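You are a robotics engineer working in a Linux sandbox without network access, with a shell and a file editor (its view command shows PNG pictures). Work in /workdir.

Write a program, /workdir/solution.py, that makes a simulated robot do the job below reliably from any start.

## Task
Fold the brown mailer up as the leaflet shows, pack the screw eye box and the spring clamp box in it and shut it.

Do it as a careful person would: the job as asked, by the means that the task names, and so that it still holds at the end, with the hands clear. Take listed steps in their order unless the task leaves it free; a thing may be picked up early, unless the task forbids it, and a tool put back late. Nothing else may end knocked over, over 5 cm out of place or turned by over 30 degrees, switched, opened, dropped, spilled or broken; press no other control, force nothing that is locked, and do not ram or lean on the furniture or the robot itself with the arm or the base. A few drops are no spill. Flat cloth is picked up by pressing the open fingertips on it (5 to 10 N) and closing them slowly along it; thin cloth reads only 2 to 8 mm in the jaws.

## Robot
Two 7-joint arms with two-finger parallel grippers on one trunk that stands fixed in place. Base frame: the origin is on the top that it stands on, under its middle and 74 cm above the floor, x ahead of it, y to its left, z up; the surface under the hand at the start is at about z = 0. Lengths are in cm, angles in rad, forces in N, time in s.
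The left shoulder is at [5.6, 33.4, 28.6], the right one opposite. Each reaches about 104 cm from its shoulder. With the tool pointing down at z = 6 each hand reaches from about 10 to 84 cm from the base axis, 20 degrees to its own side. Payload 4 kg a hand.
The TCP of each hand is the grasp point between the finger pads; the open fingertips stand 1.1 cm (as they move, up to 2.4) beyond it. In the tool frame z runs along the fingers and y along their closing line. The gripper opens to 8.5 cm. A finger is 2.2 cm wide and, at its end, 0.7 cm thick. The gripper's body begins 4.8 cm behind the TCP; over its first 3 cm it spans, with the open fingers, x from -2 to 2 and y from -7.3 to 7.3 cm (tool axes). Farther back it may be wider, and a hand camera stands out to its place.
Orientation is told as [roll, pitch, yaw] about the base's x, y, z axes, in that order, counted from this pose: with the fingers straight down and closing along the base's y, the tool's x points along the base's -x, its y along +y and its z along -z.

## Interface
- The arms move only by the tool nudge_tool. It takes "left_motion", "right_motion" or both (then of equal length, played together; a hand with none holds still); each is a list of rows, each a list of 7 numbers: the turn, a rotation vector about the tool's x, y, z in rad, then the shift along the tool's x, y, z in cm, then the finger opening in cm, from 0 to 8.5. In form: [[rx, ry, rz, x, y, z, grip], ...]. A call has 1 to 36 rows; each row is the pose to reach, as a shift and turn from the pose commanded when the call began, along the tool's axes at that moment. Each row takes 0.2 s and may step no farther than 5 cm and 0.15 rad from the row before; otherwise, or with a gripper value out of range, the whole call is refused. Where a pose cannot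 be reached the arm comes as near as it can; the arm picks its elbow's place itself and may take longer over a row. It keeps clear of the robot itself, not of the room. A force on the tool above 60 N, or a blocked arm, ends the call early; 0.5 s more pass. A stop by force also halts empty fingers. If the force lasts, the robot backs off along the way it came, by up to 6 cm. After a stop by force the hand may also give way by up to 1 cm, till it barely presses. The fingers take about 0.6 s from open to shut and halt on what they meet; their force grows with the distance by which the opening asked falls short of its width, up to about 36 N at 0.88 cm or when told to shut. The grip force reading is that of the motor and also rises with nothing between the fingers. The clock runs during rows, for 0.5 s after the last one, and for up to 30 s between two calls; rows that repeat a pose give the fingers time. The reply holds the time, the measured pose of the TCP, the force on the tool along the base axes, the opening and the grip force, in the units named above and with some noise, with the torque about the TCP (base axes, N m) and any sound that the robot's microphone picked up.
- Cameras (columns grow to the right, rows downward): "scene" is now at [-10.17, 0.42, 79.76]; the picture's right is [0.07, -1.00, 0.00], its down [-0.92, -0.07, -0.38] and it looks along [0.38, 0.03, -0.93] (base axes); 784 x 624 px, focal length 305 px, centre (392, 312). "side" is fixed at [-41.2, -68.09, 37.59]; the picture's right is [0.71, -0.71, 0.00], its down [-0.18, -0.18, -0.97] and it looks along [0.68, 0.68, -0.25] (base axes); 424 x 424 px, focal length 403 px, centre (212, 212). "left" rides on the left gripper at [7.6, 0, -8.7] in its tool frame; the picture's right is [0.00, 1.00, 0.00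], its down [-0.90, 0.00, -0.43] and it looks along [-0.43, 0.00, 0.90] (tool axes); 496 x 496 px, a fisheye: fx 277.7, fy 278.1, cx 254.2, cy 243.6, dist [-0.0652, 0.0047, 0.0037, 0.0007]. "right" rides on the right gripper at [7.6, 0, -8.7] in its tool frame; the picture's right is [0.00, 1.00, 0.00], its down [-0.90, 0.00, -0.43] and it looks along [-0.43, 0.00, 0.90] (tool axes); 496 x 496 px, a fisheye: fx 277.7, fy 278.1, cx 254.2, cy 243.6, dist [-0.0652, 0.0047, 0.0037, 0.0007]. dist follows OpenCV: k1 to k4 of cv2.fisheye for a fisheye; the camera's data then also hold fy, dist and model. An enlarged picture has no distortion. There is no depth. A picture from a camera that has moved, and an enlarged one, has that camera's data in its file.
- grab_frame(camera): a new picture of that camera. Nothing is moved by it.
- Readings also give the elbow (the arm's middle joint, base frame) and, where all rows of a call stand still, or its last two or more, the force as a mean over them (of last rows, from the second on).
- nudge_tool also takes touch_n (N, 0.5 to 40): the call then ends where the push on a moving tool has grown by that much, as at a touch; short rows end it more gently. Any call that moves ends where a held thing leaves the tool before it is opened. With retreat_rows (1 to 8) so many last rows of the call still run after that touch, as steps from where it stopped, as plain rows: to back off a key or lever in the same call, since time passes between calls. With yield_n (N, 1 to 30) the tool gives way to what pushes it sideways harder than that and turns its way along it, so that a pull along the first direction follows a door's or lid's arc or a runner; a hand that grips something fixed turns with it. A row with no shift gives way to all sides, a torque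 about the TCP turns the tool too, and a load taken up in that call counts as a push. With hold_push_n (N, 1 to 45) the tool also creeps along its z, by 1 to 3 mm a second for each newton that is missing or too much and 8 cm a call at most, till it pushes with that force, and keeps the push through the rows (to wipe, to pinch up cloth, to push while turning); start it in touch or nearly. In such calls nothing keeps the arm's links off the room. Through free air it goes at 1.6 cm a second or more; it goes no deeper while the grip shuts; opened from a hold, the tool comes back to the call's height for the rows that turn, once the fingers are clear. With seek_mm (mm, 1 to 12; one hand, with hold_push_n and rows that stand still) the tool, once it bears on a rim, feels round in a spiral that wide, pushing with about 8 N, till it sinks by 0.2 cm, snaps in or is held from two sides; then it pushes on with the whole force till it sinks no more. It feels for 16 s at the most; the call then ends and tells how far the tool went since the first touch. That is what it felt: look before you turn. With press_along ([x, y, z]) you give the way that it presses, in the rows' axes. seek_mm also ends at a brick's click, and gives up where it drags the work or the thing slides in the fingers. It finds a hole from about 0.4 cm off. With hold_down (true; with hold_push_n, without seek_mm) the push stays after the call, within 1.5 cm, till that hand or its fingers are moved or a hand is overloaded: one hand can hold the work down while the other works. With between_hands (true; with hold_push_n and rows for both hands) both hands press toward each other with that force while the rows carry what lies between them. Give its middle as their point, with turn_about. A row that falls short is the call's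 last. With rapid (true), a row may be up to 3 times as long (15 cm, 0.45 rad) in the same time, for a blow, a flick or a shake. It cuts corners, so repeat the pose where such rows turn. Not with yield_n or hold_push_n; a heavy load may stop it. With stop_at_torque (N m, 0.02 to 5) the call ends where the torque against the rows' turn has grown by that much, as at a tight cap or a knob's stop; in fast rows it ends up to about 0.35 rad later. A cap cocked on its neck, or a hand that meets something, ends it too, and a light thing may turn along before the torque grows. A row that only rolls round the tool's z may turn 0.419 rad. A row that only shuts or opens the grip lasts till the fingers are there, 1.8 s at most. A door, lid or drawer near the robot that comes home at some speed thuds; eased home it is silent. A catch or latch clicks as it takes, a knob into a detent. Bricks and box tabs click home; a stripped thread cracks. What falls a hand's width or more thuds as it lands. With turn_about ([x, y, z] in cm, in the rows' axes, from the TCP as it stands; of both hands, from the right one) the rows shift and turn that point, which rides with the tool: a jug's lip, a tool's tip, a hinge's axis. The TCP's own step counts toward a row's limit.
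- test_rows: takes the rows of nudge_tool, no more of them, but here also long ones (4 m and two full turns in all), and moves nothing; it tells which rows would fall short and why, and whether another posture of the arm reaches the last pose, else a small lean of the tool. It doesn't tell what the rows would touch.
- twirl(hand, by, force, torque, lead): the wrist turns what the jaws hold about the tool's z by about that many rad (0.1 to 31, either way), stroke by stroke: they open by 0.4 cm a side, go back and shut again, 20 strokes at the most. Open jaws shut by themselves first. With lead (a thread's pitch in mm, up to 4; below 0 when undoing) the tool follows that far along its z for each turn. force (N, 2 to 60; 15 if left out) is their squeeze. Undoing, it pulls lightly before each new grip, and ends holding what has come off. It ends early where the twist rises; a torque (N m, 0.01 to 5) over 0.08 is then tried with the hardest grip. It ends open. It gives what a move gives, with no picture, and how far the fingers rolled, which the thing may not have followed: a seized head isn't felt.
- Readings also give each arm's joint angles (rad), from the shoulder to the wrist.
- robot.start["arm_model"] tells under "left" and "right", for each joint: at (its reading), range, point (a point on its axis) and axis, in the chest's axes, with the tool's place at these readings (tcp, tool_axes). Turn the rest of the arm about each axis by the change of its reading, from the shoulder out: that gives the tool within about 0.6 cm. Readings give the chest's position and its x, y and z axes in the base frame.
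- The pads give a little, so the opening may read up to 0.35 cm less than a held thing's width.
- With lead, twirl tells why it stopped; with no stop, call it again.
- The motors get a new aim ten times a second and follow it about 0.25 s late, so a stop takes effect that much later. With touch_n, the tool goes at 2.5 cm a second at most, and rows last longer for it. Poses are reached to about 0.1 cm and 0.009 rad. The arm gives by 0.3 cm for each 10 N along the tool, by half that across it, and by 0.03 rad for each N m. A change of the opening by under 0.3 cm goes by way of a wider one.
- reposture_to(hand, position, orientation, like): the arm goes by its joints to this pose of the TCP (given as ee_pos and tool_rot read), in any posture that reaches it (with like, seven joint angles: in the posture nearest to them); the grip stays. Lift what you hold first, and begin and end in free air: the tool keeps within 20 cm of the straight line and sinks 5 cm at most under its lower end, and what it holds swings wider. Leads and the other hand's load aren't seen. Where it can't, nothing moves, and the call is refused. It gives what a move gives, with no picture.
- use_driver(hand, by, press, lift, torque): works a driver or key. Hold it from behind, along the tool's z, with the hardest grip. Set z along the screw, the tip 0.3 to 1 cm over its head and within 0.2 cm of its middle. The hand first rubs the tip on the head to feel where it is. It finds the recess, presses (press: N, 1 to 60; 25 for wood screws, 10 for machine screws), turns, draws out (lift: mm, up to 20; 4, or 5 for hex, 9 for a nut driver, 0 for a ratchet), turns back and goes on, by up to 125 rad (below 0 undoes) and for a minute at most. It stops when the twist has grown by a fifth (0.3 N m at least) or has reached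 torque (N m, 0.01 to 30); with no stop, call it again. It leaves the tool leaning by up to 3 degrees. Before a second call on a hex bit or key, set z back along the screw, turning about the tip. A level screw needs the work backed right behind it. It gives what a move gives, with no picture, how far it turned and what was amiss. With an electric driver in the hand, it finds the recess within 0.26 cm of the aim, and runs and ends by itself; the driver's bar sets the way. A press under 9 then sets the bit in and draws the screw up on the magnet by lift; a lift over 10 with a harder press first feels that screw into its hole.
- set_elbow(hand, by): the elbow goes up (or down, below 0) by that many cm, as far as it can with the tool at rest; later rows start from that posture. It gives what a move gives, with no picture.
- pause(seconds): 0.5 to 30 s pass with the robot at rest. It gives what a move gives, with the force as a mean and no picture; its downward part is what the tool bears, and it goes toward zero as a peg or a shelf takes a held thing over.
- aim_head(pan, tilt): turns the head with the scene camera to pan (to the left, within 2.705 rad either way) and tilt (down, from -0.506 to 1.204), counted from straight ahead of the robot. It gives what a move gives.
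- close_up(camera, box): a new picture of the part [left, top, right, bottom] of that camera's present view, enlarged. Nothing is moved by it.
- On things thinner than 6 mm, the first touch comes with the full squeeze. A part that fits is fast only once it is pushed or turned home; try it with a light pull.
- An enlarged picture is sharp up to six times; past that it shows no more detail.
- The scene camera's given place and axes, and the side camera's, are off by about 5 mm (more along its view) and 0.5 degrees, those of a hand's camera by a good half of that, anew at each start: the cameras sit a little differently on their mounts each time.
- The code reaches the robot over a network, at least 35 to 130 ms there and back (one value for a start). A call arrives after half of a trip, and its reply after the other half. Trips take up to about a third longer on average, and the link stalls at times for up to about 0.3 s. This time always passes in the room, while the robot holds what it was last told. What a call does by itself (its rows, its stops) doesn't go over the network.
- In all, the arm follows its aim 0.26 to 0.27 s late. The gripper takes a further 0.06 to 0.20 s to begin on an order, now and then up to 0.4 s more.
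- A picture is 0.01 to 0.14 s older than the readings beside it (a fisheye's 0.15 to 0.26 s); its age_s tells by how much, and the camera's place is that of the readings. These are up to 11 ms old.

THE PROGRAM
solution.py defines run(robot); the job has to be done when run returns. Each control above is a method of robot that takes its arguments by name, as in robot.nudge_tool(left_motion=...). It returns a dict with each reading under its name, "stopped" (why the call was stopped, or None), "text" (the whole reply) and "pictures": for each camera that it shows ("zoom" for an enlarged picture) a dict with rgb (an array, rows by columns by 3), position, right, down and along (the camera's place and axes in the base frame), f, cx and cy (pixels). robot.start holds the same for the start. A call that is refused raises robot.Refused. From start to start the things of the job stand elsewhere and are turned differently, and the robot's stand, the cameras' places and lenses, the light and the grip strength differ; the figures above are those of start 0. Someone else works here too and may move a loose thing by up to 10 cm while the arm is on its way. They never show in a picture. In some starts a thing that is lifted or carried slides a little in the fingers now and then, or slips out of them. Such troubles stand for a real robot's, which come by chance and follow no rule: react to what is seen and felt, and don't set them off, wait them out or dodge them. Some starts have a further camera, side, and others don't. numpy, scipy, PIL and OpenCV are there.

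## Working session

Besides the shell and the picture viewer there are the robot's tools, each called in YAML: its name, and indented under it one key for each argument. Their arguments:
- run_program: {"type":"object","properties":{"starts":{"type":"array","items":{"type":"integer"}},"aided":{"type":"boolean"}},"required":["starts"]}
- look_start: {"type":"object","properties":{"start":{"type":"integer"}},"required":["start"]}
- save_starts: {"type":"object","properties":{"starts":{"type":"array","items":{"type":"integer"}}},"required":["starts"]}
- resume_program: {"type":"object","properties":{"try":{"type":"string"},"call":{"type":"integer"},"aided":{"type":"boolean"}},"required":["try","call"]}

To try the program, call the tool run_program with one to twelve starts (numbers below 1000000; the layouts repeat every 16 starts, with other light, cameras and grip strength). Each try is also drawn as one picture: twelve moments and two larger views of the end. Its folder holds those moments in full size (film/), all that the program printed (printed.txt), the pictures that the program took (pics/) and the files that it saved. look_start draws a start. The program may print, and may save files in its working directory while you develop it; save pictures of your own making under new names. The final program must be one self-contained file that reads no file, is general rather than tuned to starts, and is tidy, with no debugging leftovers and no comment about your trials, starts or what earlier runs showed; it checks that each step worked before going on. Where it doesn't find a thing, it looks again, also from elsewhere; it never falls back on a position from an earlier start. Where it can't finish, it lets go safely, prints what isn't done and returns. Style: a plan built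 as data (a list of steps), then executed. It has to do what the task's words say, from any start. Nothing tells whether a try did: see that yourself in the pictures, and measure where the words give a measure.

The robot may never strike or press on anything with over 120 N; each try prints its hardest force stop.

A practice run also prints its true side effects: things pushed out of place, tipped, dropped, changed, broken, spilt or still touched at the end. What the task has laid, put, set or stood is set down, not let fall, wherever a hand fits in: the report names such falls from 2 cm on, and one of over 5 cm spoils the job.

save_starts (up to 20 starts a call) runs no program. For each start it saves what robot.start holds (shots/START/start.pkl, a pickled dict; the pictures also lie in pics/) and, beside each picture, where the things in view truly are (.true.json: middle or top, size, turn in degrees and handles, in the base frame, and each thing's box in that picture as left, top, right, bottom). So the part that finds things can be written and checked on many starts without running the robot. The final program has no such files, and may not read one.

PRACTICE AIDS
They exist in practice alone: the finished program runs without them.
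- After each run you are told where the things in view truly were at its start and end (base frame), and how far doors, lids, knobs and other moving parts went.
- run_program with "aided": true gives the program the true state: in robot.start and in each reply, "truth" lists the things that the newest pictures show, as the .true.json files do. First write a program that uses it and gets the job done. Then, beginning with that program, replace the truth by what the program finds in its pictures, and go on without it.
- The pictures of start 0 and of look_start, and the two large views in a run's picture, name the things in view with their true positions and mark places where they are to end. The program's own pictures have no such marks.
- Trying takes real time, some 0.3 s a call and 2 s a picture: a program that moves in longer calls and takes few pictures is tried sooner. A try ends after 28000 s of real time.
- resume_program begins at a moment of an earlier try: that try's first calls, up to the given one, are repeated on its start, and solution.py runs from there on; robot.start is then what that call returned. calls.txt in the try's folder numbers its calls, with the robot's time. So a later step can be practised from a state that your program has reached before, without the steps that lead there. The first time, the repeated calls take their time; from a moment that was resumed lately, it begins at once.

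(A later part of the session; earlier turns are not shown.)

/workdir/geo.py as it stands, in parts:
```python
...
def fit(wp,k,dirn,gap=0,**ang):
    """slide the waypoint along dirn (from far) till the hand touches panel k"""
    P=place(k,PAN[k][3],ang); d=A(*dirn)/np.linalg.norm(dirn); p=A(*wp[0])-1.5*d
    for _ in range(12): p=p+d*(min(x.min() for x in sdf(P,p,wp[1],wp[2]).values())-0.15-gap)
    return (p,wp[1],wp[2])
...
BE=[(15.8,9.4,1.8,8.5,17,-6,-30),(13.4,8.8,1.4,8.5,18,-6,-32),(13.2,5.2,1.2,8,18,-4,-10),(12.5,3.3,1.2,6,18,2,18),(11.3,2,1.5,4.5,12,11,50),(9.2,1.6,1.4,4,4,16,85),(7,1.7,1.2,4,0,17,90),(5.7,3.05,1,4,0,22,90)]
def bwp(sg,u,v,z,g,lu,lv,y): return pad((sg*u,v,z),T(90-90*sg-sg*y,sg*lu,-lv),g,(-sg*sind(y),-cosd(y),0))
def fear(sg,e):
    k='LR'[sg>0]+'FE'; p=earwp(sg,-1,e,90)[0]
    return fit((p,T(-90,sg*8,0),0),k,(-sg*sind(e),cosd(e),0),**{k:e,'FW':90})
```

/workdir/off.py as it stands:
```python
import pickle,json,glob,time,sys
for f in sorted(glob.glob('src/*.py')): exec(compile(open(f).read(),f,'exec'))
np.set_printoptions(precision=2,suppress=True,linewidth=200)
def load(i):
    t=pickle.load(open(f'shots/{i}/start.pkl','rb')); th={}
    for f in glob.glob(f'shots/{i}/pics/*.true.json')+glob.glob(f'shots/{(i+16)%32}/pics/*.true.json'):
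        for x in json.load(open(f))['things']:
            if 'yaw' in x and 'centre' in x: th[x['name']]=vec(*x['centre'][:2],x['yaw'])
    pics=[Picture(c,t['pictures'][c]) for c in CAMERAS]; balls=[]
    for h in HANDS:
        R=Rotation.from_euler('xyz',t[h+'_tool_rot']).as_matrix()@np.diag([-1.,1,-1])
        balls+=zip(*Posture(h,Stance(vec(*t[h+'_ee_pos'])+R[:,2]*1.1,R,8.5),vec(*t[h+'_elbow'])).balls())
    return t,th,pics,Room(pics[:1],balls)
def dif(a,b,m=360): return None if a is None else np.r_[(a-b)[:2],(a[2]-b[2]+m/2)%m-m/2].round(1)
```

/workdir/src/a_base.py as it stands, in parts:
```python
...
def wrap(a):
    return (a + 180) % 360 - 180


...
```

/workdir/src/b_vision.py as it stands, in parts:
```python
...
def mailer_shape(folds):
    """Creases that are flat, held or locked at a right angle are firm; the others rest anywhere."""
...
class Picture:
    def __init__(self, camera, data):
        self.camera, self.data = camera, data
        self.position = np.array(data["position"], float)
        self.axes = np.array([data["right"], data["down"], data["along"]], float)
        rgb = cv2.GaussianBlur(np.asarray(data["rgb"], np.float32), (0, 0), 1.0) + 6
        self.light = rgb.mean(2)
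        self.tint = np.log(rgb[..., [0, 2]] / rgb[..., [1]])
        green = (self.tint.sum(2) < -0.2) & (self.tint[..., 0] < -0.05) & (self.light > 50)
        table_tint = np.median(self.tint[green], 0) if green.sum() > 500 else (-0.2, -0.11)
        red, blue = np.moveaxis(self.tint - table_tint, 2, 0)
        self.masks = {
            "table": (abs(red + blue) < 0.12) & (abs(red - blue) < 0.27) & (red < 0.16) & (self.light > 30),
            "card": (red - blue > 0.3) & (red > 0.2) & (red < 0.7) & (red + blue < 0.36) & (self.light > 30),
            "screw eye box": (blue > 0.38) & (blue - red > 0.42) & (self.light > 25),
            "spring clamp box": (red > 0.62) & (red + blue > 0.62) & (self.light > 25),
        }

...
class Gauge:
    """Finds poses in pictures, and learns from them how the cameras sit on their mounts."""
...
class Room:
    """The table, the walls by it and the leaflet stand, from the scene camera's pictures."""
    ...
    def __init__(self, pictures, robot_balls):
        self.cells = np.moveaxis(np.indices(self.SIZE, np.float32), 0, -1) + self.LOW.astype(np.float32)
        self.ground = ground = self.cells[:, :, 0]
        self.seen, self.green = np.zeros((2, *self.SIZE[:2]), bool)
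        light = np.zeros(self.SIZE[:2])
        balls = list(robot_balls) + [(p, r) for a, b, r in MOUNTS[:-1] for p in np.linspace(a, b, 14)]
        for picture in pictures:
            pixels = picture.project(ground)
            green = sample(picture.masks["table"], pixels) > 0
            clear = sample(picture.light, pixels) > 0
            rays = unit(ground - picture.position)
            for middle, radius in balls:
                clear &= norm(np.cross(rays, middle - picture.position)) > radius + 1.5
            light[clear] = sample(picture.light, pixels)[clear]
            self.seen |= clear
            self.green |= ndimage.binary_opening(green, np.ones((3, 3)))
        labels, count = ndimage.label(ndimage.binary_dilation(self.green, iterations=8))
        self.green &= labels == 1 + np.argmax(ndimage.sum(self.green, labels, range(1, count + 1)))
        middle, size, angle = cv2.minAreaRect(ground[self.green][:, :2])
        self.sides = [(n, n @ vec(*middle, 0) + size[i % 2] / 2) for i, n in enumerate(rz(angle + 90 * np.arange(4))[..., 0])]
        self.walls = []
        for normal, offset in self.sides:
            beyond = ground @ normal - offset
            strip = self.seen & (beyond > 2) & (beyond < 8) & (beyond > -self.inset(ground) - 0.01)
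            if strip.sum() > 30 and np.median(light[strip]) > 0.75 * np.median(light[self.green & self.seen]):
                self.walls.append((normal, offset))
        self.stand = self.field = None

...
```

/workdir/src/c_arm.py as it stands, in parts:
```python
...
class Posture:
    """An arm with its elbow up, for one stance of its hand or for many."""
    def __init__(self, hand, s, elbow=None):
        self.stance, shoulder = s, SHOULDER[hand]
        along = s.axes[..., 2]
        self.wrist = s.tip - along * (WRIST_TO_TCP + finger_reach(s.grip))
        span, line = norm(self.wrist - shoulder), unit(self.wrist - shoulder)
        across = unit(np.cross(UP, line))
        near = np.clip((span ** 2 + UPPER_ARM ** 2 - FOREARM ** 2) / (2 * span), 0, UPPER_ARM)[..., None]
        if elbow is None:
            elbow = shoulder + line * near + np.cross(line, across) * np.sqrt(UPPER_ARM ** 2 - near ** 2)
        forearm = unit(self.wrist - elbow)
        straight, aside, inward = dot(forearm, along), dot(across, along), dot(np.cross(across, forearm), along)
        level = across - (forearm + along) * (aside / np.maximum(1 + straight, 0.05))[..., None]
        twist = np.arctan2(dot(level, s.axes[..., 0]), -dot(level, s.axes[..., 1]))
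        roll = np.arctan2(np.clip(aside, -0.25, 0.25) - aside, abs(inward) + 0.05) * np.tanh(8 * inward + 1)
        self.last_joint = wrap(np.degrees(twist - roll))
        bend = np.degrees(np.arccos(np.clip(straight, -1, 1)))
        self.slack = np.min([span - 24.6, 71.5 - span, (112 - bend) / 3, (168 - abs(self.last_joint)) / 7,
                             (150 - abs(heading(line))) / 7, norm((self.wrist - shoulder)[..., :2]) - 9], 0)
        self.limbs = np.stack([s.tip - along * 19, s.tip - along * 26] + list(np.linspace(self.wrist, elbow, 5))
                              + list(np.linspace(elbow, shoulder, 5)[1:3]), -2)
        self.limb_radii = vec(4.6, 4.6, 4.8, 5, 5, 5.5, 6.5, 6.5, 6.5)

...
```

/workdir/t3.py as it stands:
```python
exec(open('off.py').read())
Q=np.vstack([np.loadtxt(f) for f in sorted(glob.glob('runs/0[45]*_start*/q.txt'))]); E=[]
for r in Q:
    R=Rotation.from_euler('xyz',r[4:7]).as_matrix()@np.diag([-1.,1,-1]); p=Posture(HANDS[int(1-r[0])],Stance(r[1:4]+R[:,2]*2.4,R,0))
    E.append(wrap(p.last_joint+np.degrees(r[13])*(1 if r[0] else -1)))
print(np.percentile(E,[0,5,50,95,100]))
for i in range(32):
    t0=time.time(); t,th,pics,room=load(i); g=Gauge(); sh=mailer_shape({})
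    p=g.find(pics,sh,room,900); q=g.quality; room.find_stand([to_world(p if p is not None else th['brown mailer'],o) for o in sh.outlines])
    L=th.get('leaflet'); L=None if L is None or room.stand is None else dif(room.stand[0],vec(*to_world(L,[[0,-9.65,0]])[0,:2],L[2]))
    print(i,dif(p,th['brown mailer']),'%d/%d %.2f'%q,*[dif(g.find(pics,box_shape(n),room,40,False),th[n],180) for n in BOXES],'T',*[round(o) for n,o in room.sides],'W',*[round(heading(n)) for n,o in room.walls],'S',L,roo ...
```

```bash
cd /workdir && cat > t4.py <<'EOF'
exec(open('off.py').read().replace("return t,th,pics,Room(pics[:1],balls)","return t,th,pics,balls"))
t,th,pics,balls=load(0)
p=pics[0]
print({k:v.mean().round(3) for k,v in p.masks.items()})
print([k for k in p.data if k!='rgb'], p.data['position'], p.data['f'])
print(json.dumps(t['arm_model']['left'])[:1500])
print(list(t))
EOF
python3 t4.py; sed -i 's/cv2.minAreaRect(ground\[self.green\]\[:, :2\])/cv2.minAreaRect(ground[self.green, :2].astype(np.float32))/; s/np.degrees(twist - roll)/np.degrees(twist + roll)/' src/b_vision.py src/c_arm.py; timeout 500 python3 t3.py
```

```text
{'table': np.float64(0.144), 'card': np.float64(0.045), 'screw eye box': np.float64(0.03), 'spring clamp box': np.float64(0.0)}
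['position', 'right', 'down', 'along', 'f', 'cx', 'cy', 'age_s'] [-10.17   0.42  79.76] 305.2
{"at": [-0.72222, 0.51191, -1.51512, 1.71618, 0.51801, 1.41616, 2.2691], "range": [[-3.05433, 3.05433], [-2.19911, 2.19911], [-3.05433, 3.05433], [0.03491, 2.53073], [-3.05433, 3.05433], [-2.04204, 2.04204], [-3.05433, 3.05433]], "point": [[6.0, 33.0, -12.83], [5.64, 33.4, 0.0], [12.96, 40.69, 18.34], [20.29, 47.11, 37.0], [33.16, 30.96, 34.11], [39.88, 22.93, 32.49], [39.87, 22.92, 15.74]], "axis": [[0.0, 0.0, -1.0], [-0.6611, 0.7503, 0.0], [0.3675, 0.3238, 0.8718], [0.6163, 0.6173, -0.4891], [0.6359, -0.7564, -0.1534], [0.7655, 0.6435, 0.0002], [0.0006, -0.0003, -1.0]], "slides": [false, false, false, false, false, false, false], "tcp": [39.88, 22.91, 1.54], "tool_axes": [[-1.0, -0.0007, -0.0006], [-0.0007, 1.0, -0.0003], [0.0006, -0.0003, -1.0]]}
['stopped', 'text', 'clock', 'left_ee_pos', 'left_tool_rot', 'left_ft_force', 'left_torque', 'left_grip_width', 'left_gripper_force', 'left_joint angles', 'left_elbow', 'right_ee_pos', 'right_tool_rot', 'right_ft_force', 'right_torque', 'right_grip_width', 'right_gripper_force', 'right_joint angles', 'right_elbow', 'chest position', 'chest axes', 'head pan, tilt', 'pictures', 'arm_model']
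[-68.79 -45.67   0.05  78.16 155.14]
0 [ 0.3  0.2 -0.2] 701/713 0.00 [ 0.1 -0.1 -1. ] [0.1 0.6 0. ] T 64 45 6 97 W 1 91 S [-0.5  0.9  0. ] 21 2
1 [0.1 0.1 0.5] 585/610 0.00 [0.2 0.4 0.5] [ 0.1 -0.3 -1.2] T 74 29 71 41 W 180 S None 23 3
2 [-0. -0.  0.] 502/520 0.00 [ 0.   0.2 -0.8] [ 0.1 -0.3  0.9] T 41 96 30 49 W 91 -179 S None None 2
3 [-0.1 -0.1 -0.4] 627/656 0.00 [-0.2 -0.1  1.1] [ 0.   0.2 -0.7] T 97 26 40 45 W 44 -46 S [ 0.9  1.  -1. ] 21 3
4 None 30/135 0.08 None [0.3 0.1 0. ] T 55 5 79 65 W 90 0 S [-0.1 -0.1  2. ] 21 6
5 [-0.  -0.1  0.1] 398/419 0.00 [-0.1 -0.4 -0.6] [ 0.   0.2 -1. ] T 94 25 33 44 W 44 -46 S [-8.6 -8.5  1. ] 32 3
6 [-0.3 -0.1  0.3] 422/439 0.00 [-0.2  0.2  1.4] [-0.5 -0.5 -0.3] T 99 35 44 35 W 180 S None None 2
7 [-0.2 -0.1 -0. ] 516/538 0.00 [-0.1  0.2  0.8] [-0.1 -0.3  0.5] T 54 30 65 39 W 180 S None 25 3
8 None 65/126 0.04 [ 0.1 -0.2 -0.5] [ 0.4 -0.9  0.6] T 80 32 55 37 W 179 S None 27 4
9 [ 0.4 -0.1  0.1] 429/450 0.00 [ 0.2 -0.  -0.9] [ 0.4 -0.4 -0.2] T 37 99 33 45 W 180 S None None 3
10 [-0.2 -0.1  0.5] 516/573 0.00 [-0.3 -0.2 -0.4] [-0.1  0.2  1.1] T 97 24 25 46 W 45 -45 S [ 2.3  1.  -1. ] 21 4
11 [0.1 0.1 0.3] 411/429 0.00 [0.1 0.4 0.7] [ 0.1 -0.2  0.5] T 84 21 44 35 W S None 34 2
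12 [ 0.3 -0.   0.9] 562/580 0.00 [-0.  -0.2  0.9] [0.5 0.3 0.2] T 64 45 5 87 W 0 90 S [-0.7  1.3  0. ] 21 2
13 [ 0.4 -0.5 -0.6] 491/516 0.00 [ 0.2 -0.1 -0.1] [ 0.6 -0.7  0.7] T 79 32 60 37 W 179 S None 29 3
14 [0.1 0.2 0. ] 606/622 0.00 [-0.   0.3 -0.1] [ 0.3 -0.1 -0.1] T 91 29 44 35 W S None None 2
15 [ 0.3 -0.1 -0.3] 467/490 0.00 [ 0.1 -0.3  0.3] [0.4 0.1 2.6] T 46 5 99 65 W 90 0 S [ 0.4  1.  -1. ] 21 2
16 [ 0.5  0.1 -0.1] 567/572 0.00 [ 0.2 -0.2 -0.1] [0.3 0.6 0. ] T 65 45 5 99 W 0 90 S [ 0.3 -0.1 -1. ] 21 4
17 [ 0.1 -0.2  0.6] 546/575 0.00 [0.3 0.1 0.5] [ 0.2 -0.6 -1.7] T 73 29 71 41 W 180 S None 22 3
18 [ 0.1 -0.2  0.3] 517/543 0.00 [ 0.3 -0.  -0.6] [ 0.2 -0.6  0.8] T 86 29 49 41 W 180 -90 S None None 3
19 [ 0.1 -0.3 -0.6] 555/570 0.00 [-0.  -0.4  0.3] [ 0.2  0.1 -0.5] T 95 25 9 45 W 45 -45 S [ 0.4 -0.1  0. ] 21 2
20 None 26/132 0.10 None [0.1 0.  0.6] T 55 6 72 63 W 0 S [-1.1  0.5  0. ] 21 4
21 [-0.2 -0.1  0.3] 452/475 0.00 [-0.4 -0.2 -0.3] [-0.1  0.3 -1. ] T 96 25 24 45 W 45 -45 S [1.2 0.3 1. ] 22 2
22 [-0.1 -0.5 -0. ] 472/489 0.00 [-0.1 -0.2 -0.9] [ 0.1 -0.9 -0.1] T 98 34 45 36 W 180 S None None 2
23 [-0.2 -0.1 -0.3] 452/473 0.00 [-0.2  0.1  0.1] None T 78 30 65 40 W 90 180 -90 S None 25 2
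24 None 29/85 0.06 None None T 80 34 53 35 W 180 S None 30 3
25 [0.2 0.  0.2] 492/507 0.00 [ 0.1  0.  -0.1] [ 0.3 -0.3 -0.9] T 72 34 43 35 W 180 S None None 3
26 [ 0.3 -0.4  0.5] 581/603 0.00 [ 0.3 -0.3  1.7] [ 0.4 -0.1  0.3] T 95 25 21 45 W 45 -45 S [0.7 1.2 0. ] 21 2
27 [-0.1 -0.1  0.3] 398/420 0.00 [-0.   0.3  0.4] [-0.  -0.2 -0.1] T 78 34 45 36 W 180 S None 31 4
28 [ 0.2 -0.   0.4] 650/672 0.00 [ 0.2 -0.2  0.5] [ 0.   0.2 -1. ] T 65 45 6 94 W 1 91 S [-0.1  0.8  1. ] 21 2
29 [ 0.  -0.1 -0.5] 564/597 0.00 [-0.1  0.3  0. ] [ 0.3 -0.4  1.5] T 83 33 58 35 W 90 180 -90 S None 29 2
30 [ 0.1 -0.1  0.1] 509/522 0.00 [ 0.  -0.1 -0.2] [ 0.3 -0.4 -0.1] T 93 34 46 36 W 180 S None None 2
31 [ 0.3  0.3 -0.3] 640/671 0.00 [ 0.   0.1 -0.1] [0.4 0.8 2.4] T 45 5 96 63 W 90 0 S [-0.5  2.1 -4. ] 22 2
```

View /workdir/start0/pics/000_scene.png

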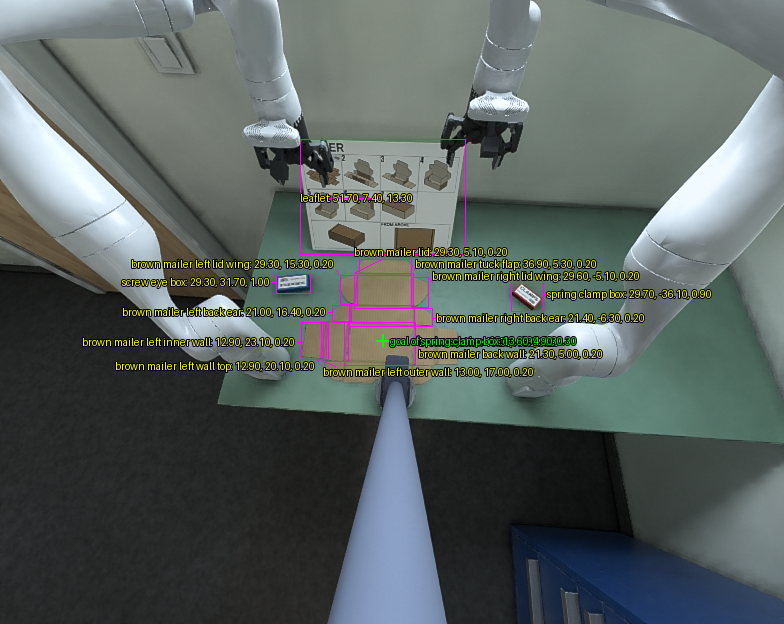

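```bash
cd /workdir && cat > t4.py <<'EOF'
exec(open('off.py').read())
Q=np.vstack([np.loadtxt(f) for f in sorted(glob.glob('runs/0[45]*_start*/q.txt'))]); seen=set()
for r in Q:
    R=Rotation.from_euler('xyz',r[4:7]).as_matrix()@np.diag([-1.,1,-1]); p=Posture(HANDS[int(1-r[0])],Stance(r[1:4]+R[:,2]*2.4,R,0))
    e=wrap(p.last_joint+np.degrees(r[13])*(1 if r[0] else -1)); k=(r[0],*np.round(r[7:14]*1.5))
    if abs(e)>12 and k not in seen: seen.add(k); print(int(r[0]),r[1:4].round(),R[:,2].round(1),np.degrees(r[7:14]).round(),round(float(p.last_joint)),round(float(e)))
ims=[]
for i in (4,8,1,11):
    t,th,pics,room=load(i); g=Gauge(); sh=mailer_shape({})
    p=g.fit(pics,sh,th['brown mailer']); print(i,dif(p,th['brown mailer']),g.quality)
    P=pics[0]; im=P.data['rgb'].copy(); im[P.masks['card']]=(255,128,0); im[P.masks['table']]//=np.array([2,1,2],'u1')
    ims.append(cv2.resize(im[100:560],(588,345)))
cv2.imwrite('v/a.jpg',np.vstack([np.hstack(ims[:2]),np.hstack(ims[2:])])[...,::-1])
EOF
python3 t4.py
```

```text
1 [31. -0. 27.] [ 0.  -0.3 -0.9] [  41.    8.   -1.  109.  -19.   52. -122.] 141 19
0 [ 36. -18.   4.] [ 0.  0. -1.] [ 35.  33.  13. 127. -19.  22. -96.] -116 -20
1 [25. -7. 20.] [-0.  -0.8 -0.6] [  30.   23.   -8.  142. -116.   44.  -16.] 89 73
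1 [27. -7. 19.] [-0.3 -0.8 -0.5] [ 12.  34. -19. 126. -81.  50. -60.] -144 155
0 [ 36. -18.   4.] [ 0. -0. -1.] [ 36.  33.  14. 127. -19.  22. -96.] -116 -19
1 [29. -7. 18.] [-0.5 -0.8 -0.3] [ 10.  50. -16. 114. -69.  66. -86.] -137 137
1 [29. -7. 16.] [-0.6 -0.8  0. ] [   9.   66.  -16.  105.  -67.   81. -105.] -119 136
1 [27. -7. 19.] [-0.2 -0.8 -0.5] [ 13.  30. -20. 131. -90.  45. -48.] -161 151
1 [26. -1. 24.] [ 0.  -0.8 -0.6] [  2.  13. -26. 143. -96.  42. -31.] 162 131
1 [29. -5. 14.] [ 0. -0. -1.] [ 40.  32. -29. 101.  19.  52. -72.] 55 -17
1 [34. -5.  9.] [-0.7  0.  -0.7] [ 23.  67. -35.  62.  -1.  90. -48.] 67 19
0 [ 34. -21.   9.] [-0.7  0.  -0.7] [ 19.  50.  10.  92. -14.  85.  -2.] -18 -15
1 [42. -5. 17.] [-0.7  0.  -0.7] [ 25.  70. -33.  32.  -1. 115. -48.] 73 25
0 [ 42. -21.  18.] [-0.7  0.  -0.7] [ 16.  51.  10.  70. -13. 106.  -5.] -19 -14
0 [ 39. -27.  11.] [ 0.  0. -1.] [ 26.  21.  21. 124. -13.  36. -86.] -100 -14
1 [26. -1. 13.] [-0.  -0.3 -0.9] [  41.   19.  -12.  127.  -25.   21. -119.] 144 25
0 [ 26. -25.  14.] [-0.   0.3 -0.9] [  3.   6.  11. 145. -36.  37. -52.] -98 -46
1 [ 32. -12.  13.] [ 0.4 -0.  -0.9] [  93.   37.   28.  100.   10.   37. -167.] 141 -26
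1 [ 33. -12.  11.] [-0.1 -0.  -1. ] [  58.   43.    7.   81.  -13.   61. -136.] 148 12
1 [ 34. -12.  10.] [-0.3 -0.  -0.9] [  51.   50.    3.   72.  -18.   72. -131.] 149 18
1 [ 30. -12.  16.] [ 0.4 -0.  -0.9] [  90.   33.   21.   99.   18.   43. -175.] 143 -32
1 [ 32. -12.  13.] [ 0.5 -0.  -0.9] [  98.   39.   36.  101.    7.   36. -167.] 137 -29
0 [ 32. -13.  13.] [ 0.4  0.  -0.9] [ 106.   22.   63.  142.   -4.    9. -134.] -114 21
1 [ 24. -10.   4.] [ 0.1 -0.4 -0.9] [  40.   43.  -36.  128.  -56.  -23. -152.] -146 62
0 [ 32. -13.  11.] [ 0.2 -0.  -1. ] [  72.   20.   37.  131.  -14.   26. -115.] -131 -16
0 [ 33. -13.  11.] [-0.1 -0.  -1. ] [  56.   26.   29.  120.  -22.   43. -102.] -125 -23
0 [ 34. -13.   9.] [-0.3  0.  -1. ] [ 46.  35.  26. 111. -26.  56. -94.] -121 -27
0 [ 32. -13.   8.] [-0. -0. -1.] [  57.   28.   28.  126.  -26.   32. -100.] -127 -27
1 [35. 40. 33.] [ 0. -0. -1.] [ -81.   36. -110.  102.   34.   91.  148.] 166 -46
0 [ 44. -13.  33.] [ 0.  0. -1.] [ -0.  21. -41.  81.  13.  83. 140.] 153 12
0 [26.  5.  4.] [ 0. -0. -1.] [ 33.  49. -45. 108.  50.  45. 164.] -152 44
0 [26.  5.  5.] [-0. -0. -1.] [  25.   98. -112.  107.   92.  113.  175.] -117 68
0 [26.  5.  2.] [ 0. -0. -1.] [  21.   95. -102.  108.   91.  103.  175.] -118 67
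0 [26. -0.  2.] [ 0. -0. -1.] [ 15.  92. -99. 116.  88. 100. 172.] -114 74
0 [26. -0.  7.] [-0. -0. -1.] [  18.   96. -113.  114.   85.  113.  175.] -110 75
0 [26.  4.  4.] [-0.   0.3 -0.9] [   9.   97. -103.  126.  102.   90.  137.] -145 78
0 [26. -1.  6.] [ 0.   0.3 -0.9] [   3.   94. -106.  133.   96.   91.  136.] -139 85
0 [23. 14.  3.] [-0. -0. -1.] [ 45.  53. -42.  94.  44.  51. 165.] -160 35
0 [23. 14.  5.] [-0. -0. -1.] [  33.   90. -101.   93.   89.  101.  176.] -127 57
0 [23.  9.  2.] [-0.  0. -1.] [ 27.  91. -97. 104.  89.  96. 171.] -125 64
0 [23. 13.  4.] [-0.   0.3 -0.9] [  21.   94. -100.  116.  103.   87.  135.] -155 70
0 [23.  8.  3.] [-0.   0.3 -0.9] [ 15.  95. -99. 124. 104.  87. 132.] -151 77
1 [ 25. -18.   3.] [-0. -0. -1.] [ 49.  57. -40.  83.  41.  55. 171.] 160 -30
1 [ 25. -19.   2.] [-0. -0. -1.] [ 48.  59. -42.  83.  44.  55. 168.] 160 -32
1 [ 25. -19.   5.] [ 0.  0. -1.] [ 47.  57. -44.  82.  43.  59. 169.] 160 -31
1 [ 25. -18.   3.] [ 0.  0. -1.] [ 47.  58. -44.  83.  44.  57. 168.] 160 -32
1 [ 25. -18.   5.] [-0. -0. -1.] [  37.   89. -100.   82.   90.  100.  175.] 135 -50
1 [ 25. -14.   2.] [ 0. -0. -1.] [ 32.  90. -96.  93.  90.  96. 170.] 133 -57
1 [ 25. -18.   4.] [-0.  -0.3 -0.9] [  25.   95. -101.  105.  104.   87.  141.] 157 -62
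1 [ 25. -13.   3.] [ 0.  -0.3 -0.9] [  20.   96. -100.  115.  105.   87.  137.] 154 -69
4 [0.3 0.  0. ] (np.int64(538), 566, np.float32(0.0025940337))
8 [ 0.2 -0.3 -0.2] (np.int64(466), 485, np.float32(0.0012970169))
1 [0.  0.1 0.5] (np.int64(588), 611, np.float32(0.0025940337))
11 [0.1 0.1 0.3] (np.int64(411), 427, np.float32(0.0025940337))
```

View /workdir/v/a.jpg

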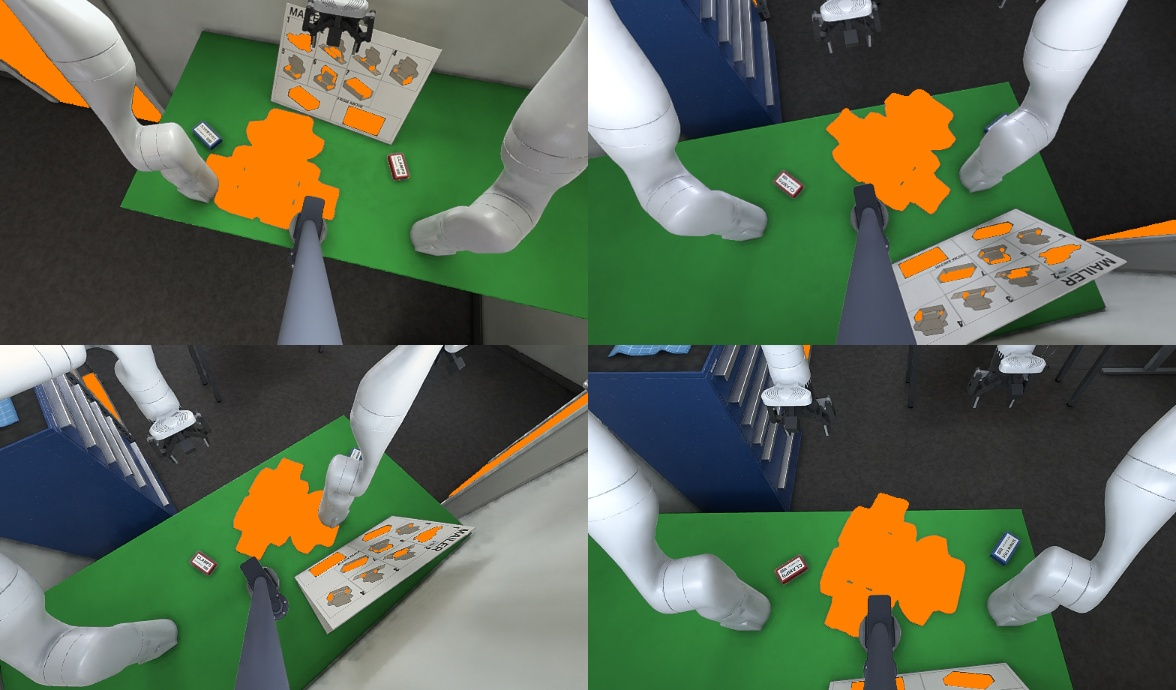

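```bash
cd /workdir && sed -i 's/np.degrees(twist + roll)/np.degrees(twist - roll)/' src/c_arm.py
head -22 runs/013_start2/printed.txt | cut -c1-150; echo; head -14 runs/038_start2/printed.txt | cut -c1-150; echo; cut -c1-150 runs/042_start2/printed.txt | head -32; echo; cut -c1-150 runs/050_start2/printed.txt | head -30
```

```text
#3 t=9.7 R [-2.68  3.06  0.19] e[0. 0. 0.] F[ 0.3  2.7 29. ] g2.16
#5 t=13.3 L [ 2.89 -8.72  0.16] e[ 0.09 -0.96  0.13] F[  0.  -16.2   1. ] g3.9
  >  [24.7, -12.2, 0.2] 115.0 0 
#6 t=14.9 L [ 2.96 -8.4   1.9 ] e[ 0.16 -0.83 -0.01] F[  0.5 -13.4  -0.7] g3.79
  >  [24.6, -12.2, 0.2] 115.0 0 FW=18
#7 t=16.8 L [ 2.76 -6.8   4.09] e[-0.04 -0.08  0.23] F[-0.7  2.6  0.4] g3.55
  >  [24.6, -12.2, 0.2] 115.0 0 FW=19
  > free [24.6, -12.2, 0.2] 115.0 0 FW=12
   ! stopped in row 2 (right hand): the held thing left the tool; the commanded pose is now the measured one
#11 t=22.9 R [-6.08  1.33  0.23] e[0. 0. 0.] F[-2.8  1.7 32.6] g2.19
#12 t=25.2 L [ 5.98 -4.65  4.52] e[-0.02 -0.35  0.08] F[ 0.5 -4.   0.7] g3.57
  >  [24.6, -12.2, 0.2] 115.0 0 FW=74
#13 t=26.6 L [ 5.98 -1.98  4.21] e[-0.02 -0.17  0.14] F[-0.3 -3.6  3.1] g3.57
  > 120 [24.6, -12.2, 0.2] 115.0 0 FW=110
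#14 t=28.4 L [ 6.13 -6.66  3.55] e[ 0.13  0.03 -0.18] F[ 0.7 -0.9 -0.4] g3.5
  > free [24.6, -12.2, 0.2] 115.0 0 FW=55
#15 t=30.3 L [ 5.82 -1.58  3.73] e[-0.18 -0.62  0.3 ] F[ 1.  -8.2  7.7] g3.73
  > 135 [24.6, -12.2, 0.2] 115.0 0 FW=117
#16 t=32.1 L [ 6.02 -5.83  4.35] e[ 0.02  0.05 -0.01] F[ 0.8  0.5 -0.1] g3.51
  > free [24.6, -12.2, 0.2] 115.0 0 FW=61

#2 t=164.7 R [-3.2   2.13  4.52] e[-0.2   0.12 -0.05] F[-0.2  0.2  0.9] g0.01
  >  [29.2, -0.2, 0.2] 95.0 0 BW=132 FW=77 LBE=-1 LLW=9 L=2 RBE=-1 RLW=1
#3 t=165.8 R [-3.22  1.77  4.08] e[-0.22  0.29  0.04] F[0.1 1.7 4.5] g0.01
  >  [29.2, -0.2, 0.2] 95.0 0 BW=137 FW=77 LBE=-2 LLW=9 L=2 RBE=-2 RLW=1
#4 t=166.8 R [-3.2   1.43  3.7 ] e[-0.2   0.38  0.24] F[0.5 6.3 8.9] g0.01
  >  [29.2, -0.2, 0.2] 95.0 0 BW=141 FW=77 LBE=-8 LLW=9 L=3 RBE=-8 RLW=1
#5 t=167.8 R [-3.21  1.14  3.33] e[-0.21  0.46  0.51] F[-1.2  9.  16.5] g0.01
  >  [29.2, -0.2, 0.2] 95.0 0 BW=145 FW=77 LBE=-16 LLW=9 L=3 RBE=-16 RLW=1
#6 t=168.9 R [-3.21  0.93  3.02] e[-0.21  0.54  0.87] F[-2.8 10.5 26.1] g0.01
  >  [29.2, -0.2, 0.2] 95.0 0 BW=149 FW=77 LBE=-26 LLW=9 L=3 RBE=-26 RLW=1
#7 t=172.5 L [19.11 -0.17 -0.35] e[ 0.    0.   -0.01] F[ 1.2  1.7 24.2] g6.28 R [-3.22  0.6   2.42] e[-0.22  0.21  0.27] F[-0.4  3.5 10.1] g0.01
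#8 t=177.6 R [-3.14 -7.83 22.81] e[-0.14  0.17 -0.19] F[ 0.4 -0.4 -0.4] g0.01
  > rest [29.3, -0.2, 0.2] 95.0 0 BW=91 FW=71 LLW=6 L=2 RBE=-25 RLW=1
#10 t=180.5 R [-3.15 -3.11  3.37] e[-0.15 -0.13 -0.19] F[ 1.1 -3.8  0.6] g0.01

#1 t=260.6 R [-5.37 -5.39  1.07] e[ 0.13  0.01 -0.33] F[-0.2 -0.4 -0.4] g4.01
#5 t=266.9 R [-33.48  -5.56   1.28] e[-0.18  0.14 -0.12] F[-0.6  1.2 -1. ] g0.28
#6 t=269.1 L [17.78  5.79  1.34] e[-0.05  0.11 -0.23] F[0.5 0.1 0.8] g8.53
#7 t=271.6 L [11.73  0.55  1.3 ] e[ 0.11  0.11 -0.09] F[ 1.2  0.9 -0.5] g5.99
  >  [31.2, -13.0, 0.4] 90.0 1 BW=89 FW=90 LFE=90 LIW=97 LOW=90 LWT=82 RBE=34 RFE=-11 RIW=1 RLW=1 ROW=-2 RWT=1
#8 t=275.0 L [5.2  1.74 1.05] e[ 0.2   0.04 -0.15] F[-0.3  0.1  0.7] g3.99
  >  [31.1, -13.1, 0.3] 90.0 1 BW=89 FW=90 LFE=90 LIW=97 LOW=90 LWT=82 L=1 RBE=126 RFE=-11 RLW=1 ROW=-2 RWT=1
#9 t=275.8 L [3.82 3.03 0.84] e[ 0.12 -0.02 -0.16] F[ 0.6 -0.7  1.3] g3.99
  >  [31.0, -13.1, 0.3] 91.0 1 BW=89 FW=89 LFE=90 LIW=97 LOW=90 LWT=82 L=1 RBE=155 RFE=-11 RLW=1 ROW=-2 RWT=1
#10 t=277.9 L [3.84 3.05 0.82] e[ 0.14 -0.   -0.18] F[ 0.4 -1.7  1. ] g3.95 R [-5.45 -5.41  1.21] e[-0.15  0.09 -0.19] F[-0.2  1.5 -0.6] g0.31
  > rest [31.1, -13.0, 0.3] 90.0 1 BW=89 FW=89 LFE=90 LIW=97 LOW=90 LWT=82 L=1 RBE=86 RFE=-11 RLW=1 ROW=-1 RWT=1
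#13 t=283.4 L [ 6.53 -2.73  2.44] e[0.25 0.19 0.04] F[ 0.7  0.4 -0.1] g0.0
#14 t=285.5 L [ 6.57 -2.76  2.44] e[0.29 0.16 0.04] F[0.6 0.1 0.2] g0.0 R [-5.47 -5.45  1.26] e[-0.17  0.05 -0.14] F[-0.3 -0.9 -0.1] g0.31
  > rest [31.1, -13.0, 0.3] 90.0 1 BW=89 FW=89 LFE=90 LIW=98 LLW=6 LOW=90 LWT=82 L=1 RFE=85 RIW=1 RLW=1 RWT=1
#17 t=290.2 L [21.92 -0.16  2.13] e[ 0.37  0.06 -0.16] F[-0.1  0.2 -0.6] g0.0
#18 t=291.1 L [20.7  -0.08  2.63] e[ 0.24  0.13 -0.16] F[-0.4  0.3  0.1] g0.0
  >  [31.0, -13.3, 2.3] 90.0 12 BW=89 FW=90 LFE=90 LIW=98 LLW=6 LOW=90 LWT=82 RBE=86 RFE=85 RIW=1 ROW=-1 RWT=1
#19 t=292.2 L [19.53 -0.19  3.13] e[ 0.21  0.03 -0.06] F[2.7 0.7 0.3] g0.0 R [-5.52 -5.35  1.36] e[-0.22  0.15 -0.04] F[-2.8 -0.5 -1. ] g0.29
  >  [31.0, -13.1, 0.4] 90.0 1 BW=89 FW=90 LFE=90 LIW=98 LOW=90 LWT=82 RBE=86 RFE=85 RIW=10 RLW=1 ROW=17 RWT=11
#20 t=294.4 L [10.83 -0.25  9.3 ] e[ 0.13 -0.05  0.14] F[ 0.   0.  -0.8] g0.0
  >  [31.0, -13.0, 0.4] 90.0 1 BW=89 FW=90 LFE=90 LIW=98 LOW=90 LWT=82 RBE=89 RFE=89 RIW=6 RLW=1 ROW=84 RWT=7
#21 t=298.1 L [ 8.86 -0.89  2.26] e[-0.09  0.01  0.06] F[-2.2  0.5  3.9] g1.62
  >  [31.1, -12.9, 0.2] 90.0 1 BW=89 FW=89 LFE=90 LIW=98 LOW=90 LWT=82 RBE=89 RFE=89 RIW=91 RLW=1 ROW=89 RWT=78
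#23 t=302.9 L [9.   0.58 7.96] e[ 0.1   0.08 -0.04] F[ 0.5 -0.2 -0.6] g0.0
  >  [31.0, -13.0, 0.4] 90.0 1 FW=90 LFE=90 LIW=98 LOW=90 LWT=82 L=1 RBE=86 RFE=86 RIW=52 RLW=1 ROW=49 RWT=50
#25 t=306.1 R [ 7.66 -0.02  1.28] e[-0.14  0.38 -0.12] F[-0.6 -0.1 -0.4] g0.29

#2 t=346.7 R [ 0.12 -1.64 11.36] e[ 0.12 -0.18  0.3 ] F[-0.   1.7  6.9][-23.  -0.   1.] g7.13
  >  [31.3, -12.9, 0.2] 90.0 0 BW=91 FW=89 LLW=87 L=42 RLW=89 TF=54
#3 t=354.4 L [1.51 6.93 1.98] e[ 0.01  0.03 -0.02] F[ 0.3 -0.1  2.3][ 2. -7.  0.] g0.0
  >  [31.7, -13.9, 0.2] 92.0 0 BW=91 FW=89 LLW=86 L=38 RLW=86 TF=71
   q [ 0.69  0.76 -0.62  2.23 -0.97 -0.39 -2.65] [ 1.84  0.38  1.08  2.49 -0.07  0.16 -2.34]
#5 t=356.0 R [ 0.03 -1.68  9.61] e[0.03 0.11 0.14] F[-1.2 -1.4  2.7][-17.   5.  -5.] g6.11
  >  [31.7, -13.9, 0.2] 91.0 0 BW=91 FW=89 LLW=88 L=45 RLW=88 TF=102
#5 t=356.0 L [1.51 6.92 1.88] e[ 0.01  0.02 -0.12] F[0.5 0.8 0.7][-4.  3. -3.] g0.0
   ! stopped in row 2 (right hand): the held thing left the tool; the commanded pose is now the measured one
#6 t=357.5 R [ 0.09 -1.82  8.49] e[0. 0. 0.] F[-1.1 -1.1  1.6][-2. -4. -4.] g5.12
  >  [31.5, -13.9, 0.2] 90.0 0 BW=91 FW=89 LLW=88 L=52 RLW=88 TF=116
#6 t=357.5 L [1.51 6.94 1.92] e[ 0.01  0.04 -0.08] F[0.2 0.9 0.7][-7. -1.  8.] g0.0
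#7 t=358.5 R [ 0.13 -2.47  6.74] e[ 0.13 -0.06  0.31] F[ 1.4 -2.   7.4][23.  5. -2.] g5.69
  >  [31.5, -13.9, 0.2] 90.0 0 BW=91 FW=89 LLW=88 L=66 RLW=88 TF=109
#7 t=358.5 L [1.52 6.97 1.92] e[ 0.02  0.07 -0.08] F[0.3 0.7 0.5][-3.  3.  4.] g0.0
#10 t=361.1 R [-0.02 -1.27  6.13] e[-0.02  0.23  0.33] F[-0.8  3.3 11. ][58.  7. -1.] g8.26
  >  [31.4, -14.0, 0.2] 89.0 0 BW=91 FW=89 LLW=88 L=69 RLW=88 TF=107
#12 t=362.9 R [-0.03 -3.57 10.03] e[-0.03 -0.07  0.03] F[-0.4  0.5  0.3][-1. -1.  1.] g0.01
  >  [31.4, -14.0, 0.2] 89.0 0 BW=91 FW=89 LLW=88 L=67 RLW=88 TF=104
#13 t=364.5 R [ 0.05 -3.44  5.74] e[0.05 0.06 0.24] F[ 1.1 -1.2  2.4][-1. -1.  2.] g0.01
  >  [31.4, -14.0, 0.2] 89.0 0 BW=91 FW=89 LLW=89 L=89 RLW=89 TF=91
#14 t=365.6 R [ 0.84 -3.44 12.13] e[-0.16  0.06  0.13] F[-0.6  0.6 -0.3][-4.  2. -2.] g0.01
  >  [31.4, -14.0, 0.2] 89.0 0 BW=91 FW=89 LLW=89 L=89 RLW=89 TF=91
#15 t=369.2 L [1.5  6.94 1.91] e[ 0.    0.04 -0.09] F[-0.   1.  -0.2][ 5.  2. -3.] g0.0 R [ 0.78 -3.51 12.2 ] e[-0.22 -0.01  0.2 ] F[-0.1  0.3 -0.1][-
  >  [31.4, -14.0, 0.2] 89.0 0 BW=91 FW=89 LLW=89 L=89 RLW=89 TF=91
```

```bash
cd /workdir && cat > t4.py <<'EOF'
from geo import *
for e in (-25,15,40,65,90,115,140,160): print(e,fear(1,e)[0])
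for r in BE: w=bwp(1,*r); print(w[0],w[2],-r[6],r[4],-r[5])
EOF
python3 t4.py; awk '/^def run/,0' runs/035_start2/solution.py; grep -h '>' runs/035_start2/printed.txt | cut -c1-110 | head -12; awk '/^def run/,0' runs/051_start0/solution.py
```

```text
-25 [11.44 -8.22  2.4 ]
15 [12.63 -5.82  2.4 ]
40 [12.56 -4.36  2.4 ]
65 [11.81 -2.96  2.4 ]
90 [10.29 -2.    2.4 ]
115 [ 8.89 -1.7   2.4 ]
140 [ 7.3  -2.13  2.4 ]
160 [ 6.28 -2.93  2.4 ]
[17.83  5.67  1.57] 8.5 30 17 6
[15.54  5.14  1.08] 8.5 32 18 6
[13.86  1.26  1.26] 8 10 18 4
[11.62  0.44  1.39] 6 -18 18 -2
[9.61 0.51 1.58] 4.5 -50 12 -11
[7.21 1.39 1.49] 4 -85 4 -16
[5.  1.7 1.2] 4 -90 0 -17
[3.7  3.05 1.  ] 4 -90 0 -22
def run(robot):
    b=Bot(robot); b.frame()
    b.move(left=[((19.2,0,3),T(0),6)],quiet=True); press(b,'left',19.2,0,T(0),6,0.3,25); b.frame()
    def W(s,dl):
        E=A(-10.2,5.4+14.8*cosd(s),0.15+14.8*sind(s)); R=T(180,0,I(s,[90,120],[4,15]))
        up=-R[:,2] if s<86 else A(0,cosd(s),sind(s))
        return pad(E-up*dl,R,6,(0,-1,0))
    go(b,'right',*W(52,-3),z=24); b.move(right=[W(52,2.5)],quiet=True)
    for S in((65,80,95,110,120,128),(134,139),(143,)):
        b.move(right=[W(a,I(a,[70,110],[2.5,4])) for a in S],v=3); b.angles(fresh=True)
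    b.pause(4); b.shot('side')
    for S in((125,105),(90,78)):
        b.move(right=[W(a,3.5) for a in S]); b.angles(fresh=True)
    b.move(right=[W(76,-4)]); b.angles('rest',True)
    off(b,'left',8); b.move(right=[((-16,2,20),)],quiet=True); b.frame(True)
    b.move(left=[((17,-6.3,9),T(0),5),((5,-6.3,8),),((5,-6,1.5),),((5,-5.4,1.3),None,2),((5,-5.4,1.3),None,0)]); b.frame()
    carry(b,'left',31,15,90,v=3); b.angles(); b.frame()
  >  [29.2, -0.2, 0.2] 95.0 0 LLW=10 L=4 RBE=1 RFE=-1 RLW=1
  >  [29.2, -0.2, 0.2] 95.0 0 LLW=11 L=6 RFE=-1 RLW=1
  >  [29.2, -0.2, 0.2] 95.0 0 LBE=-2 LLW=12 L=9 RBE=-2 RFE=-1 RLW=1
  >  [29.2, -0.2, 0.2] 95.0 0 LBE=-1 LLW=10 L=3 RBE=-1 RLW=1
  >  [29.2, -0.2, 0.2] 95.0 0 BW=78 LBE=-1 LLW=10 L=1 RBE=-1 RLW=1
  > rest [29.2, -0.2, 0.2] 95.0 0 BW=78 FW=77 LBE=-1 LLW=10 L=1 RBE=-1 RLW=1
  >  [31.2, 15.1, 0.2] 90.0 0 BW=75 FW=90 LBE=-1 L=1 RBE=-1 RLW=1
def run(robot):
    b=Bot(robot); b.frame(); b.skip=('ear','inner','outer','top','wall','lid','flap')
    P=b.o+b.F@A(0,13,0); b.o=A(0,0,0); b.F=np.eye(3); h='left' if P[1]<0 else 'right'
    if abs(P[1])>20: h='right'
    o='left' if h=='right' else 'right'; s=1 if h=='left' else -1
    b.move(**{o:[((35,-40*s,32),)]},quiet=True)
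    def st():
        m=b.truth(True)['brown mailer']; return A(*m['centre'][:2],m['yaw'])
    for name,R,g,N,v,d in(('x slow',T(90*s),6,8,0.6,5),('x fast',T(90*s),6,8,2.5,-5),('x 14N',T(90*s),6,13,2.5,5),('x 3N',T(90*s),6,3,2.5,-5),('y',T(0),6,8,2.5,5),('closed lean',T(0,20),0,8,2.5,-5),('closed pull',T(90*s,0,20*s),0,8,2.5,5)):
        b.move(**{h:[(P+A(0,0,4),R,g),(P+A(0,0,1.6),)]},quiet=True)
        b.move(**{h:[(P+A(0,0,-.3),)]},v=0.15,touch_n=1.5,quiet=True); p=b.at(h,True)[0]; f=b.force(h)[2]
        p=p-A(0,0,(N-f)/33); b.move(**{h:[(p,)]},quiet=True); f=b.force(h)[2]; a=st()
        b.move(**{h:[(p+A(0,d*s,0),)]},v=v,quiet=True); print(name,f,b.force(h),d*s,st()-a)
        P=P+A(0,d*s,0); off(b,h)
```

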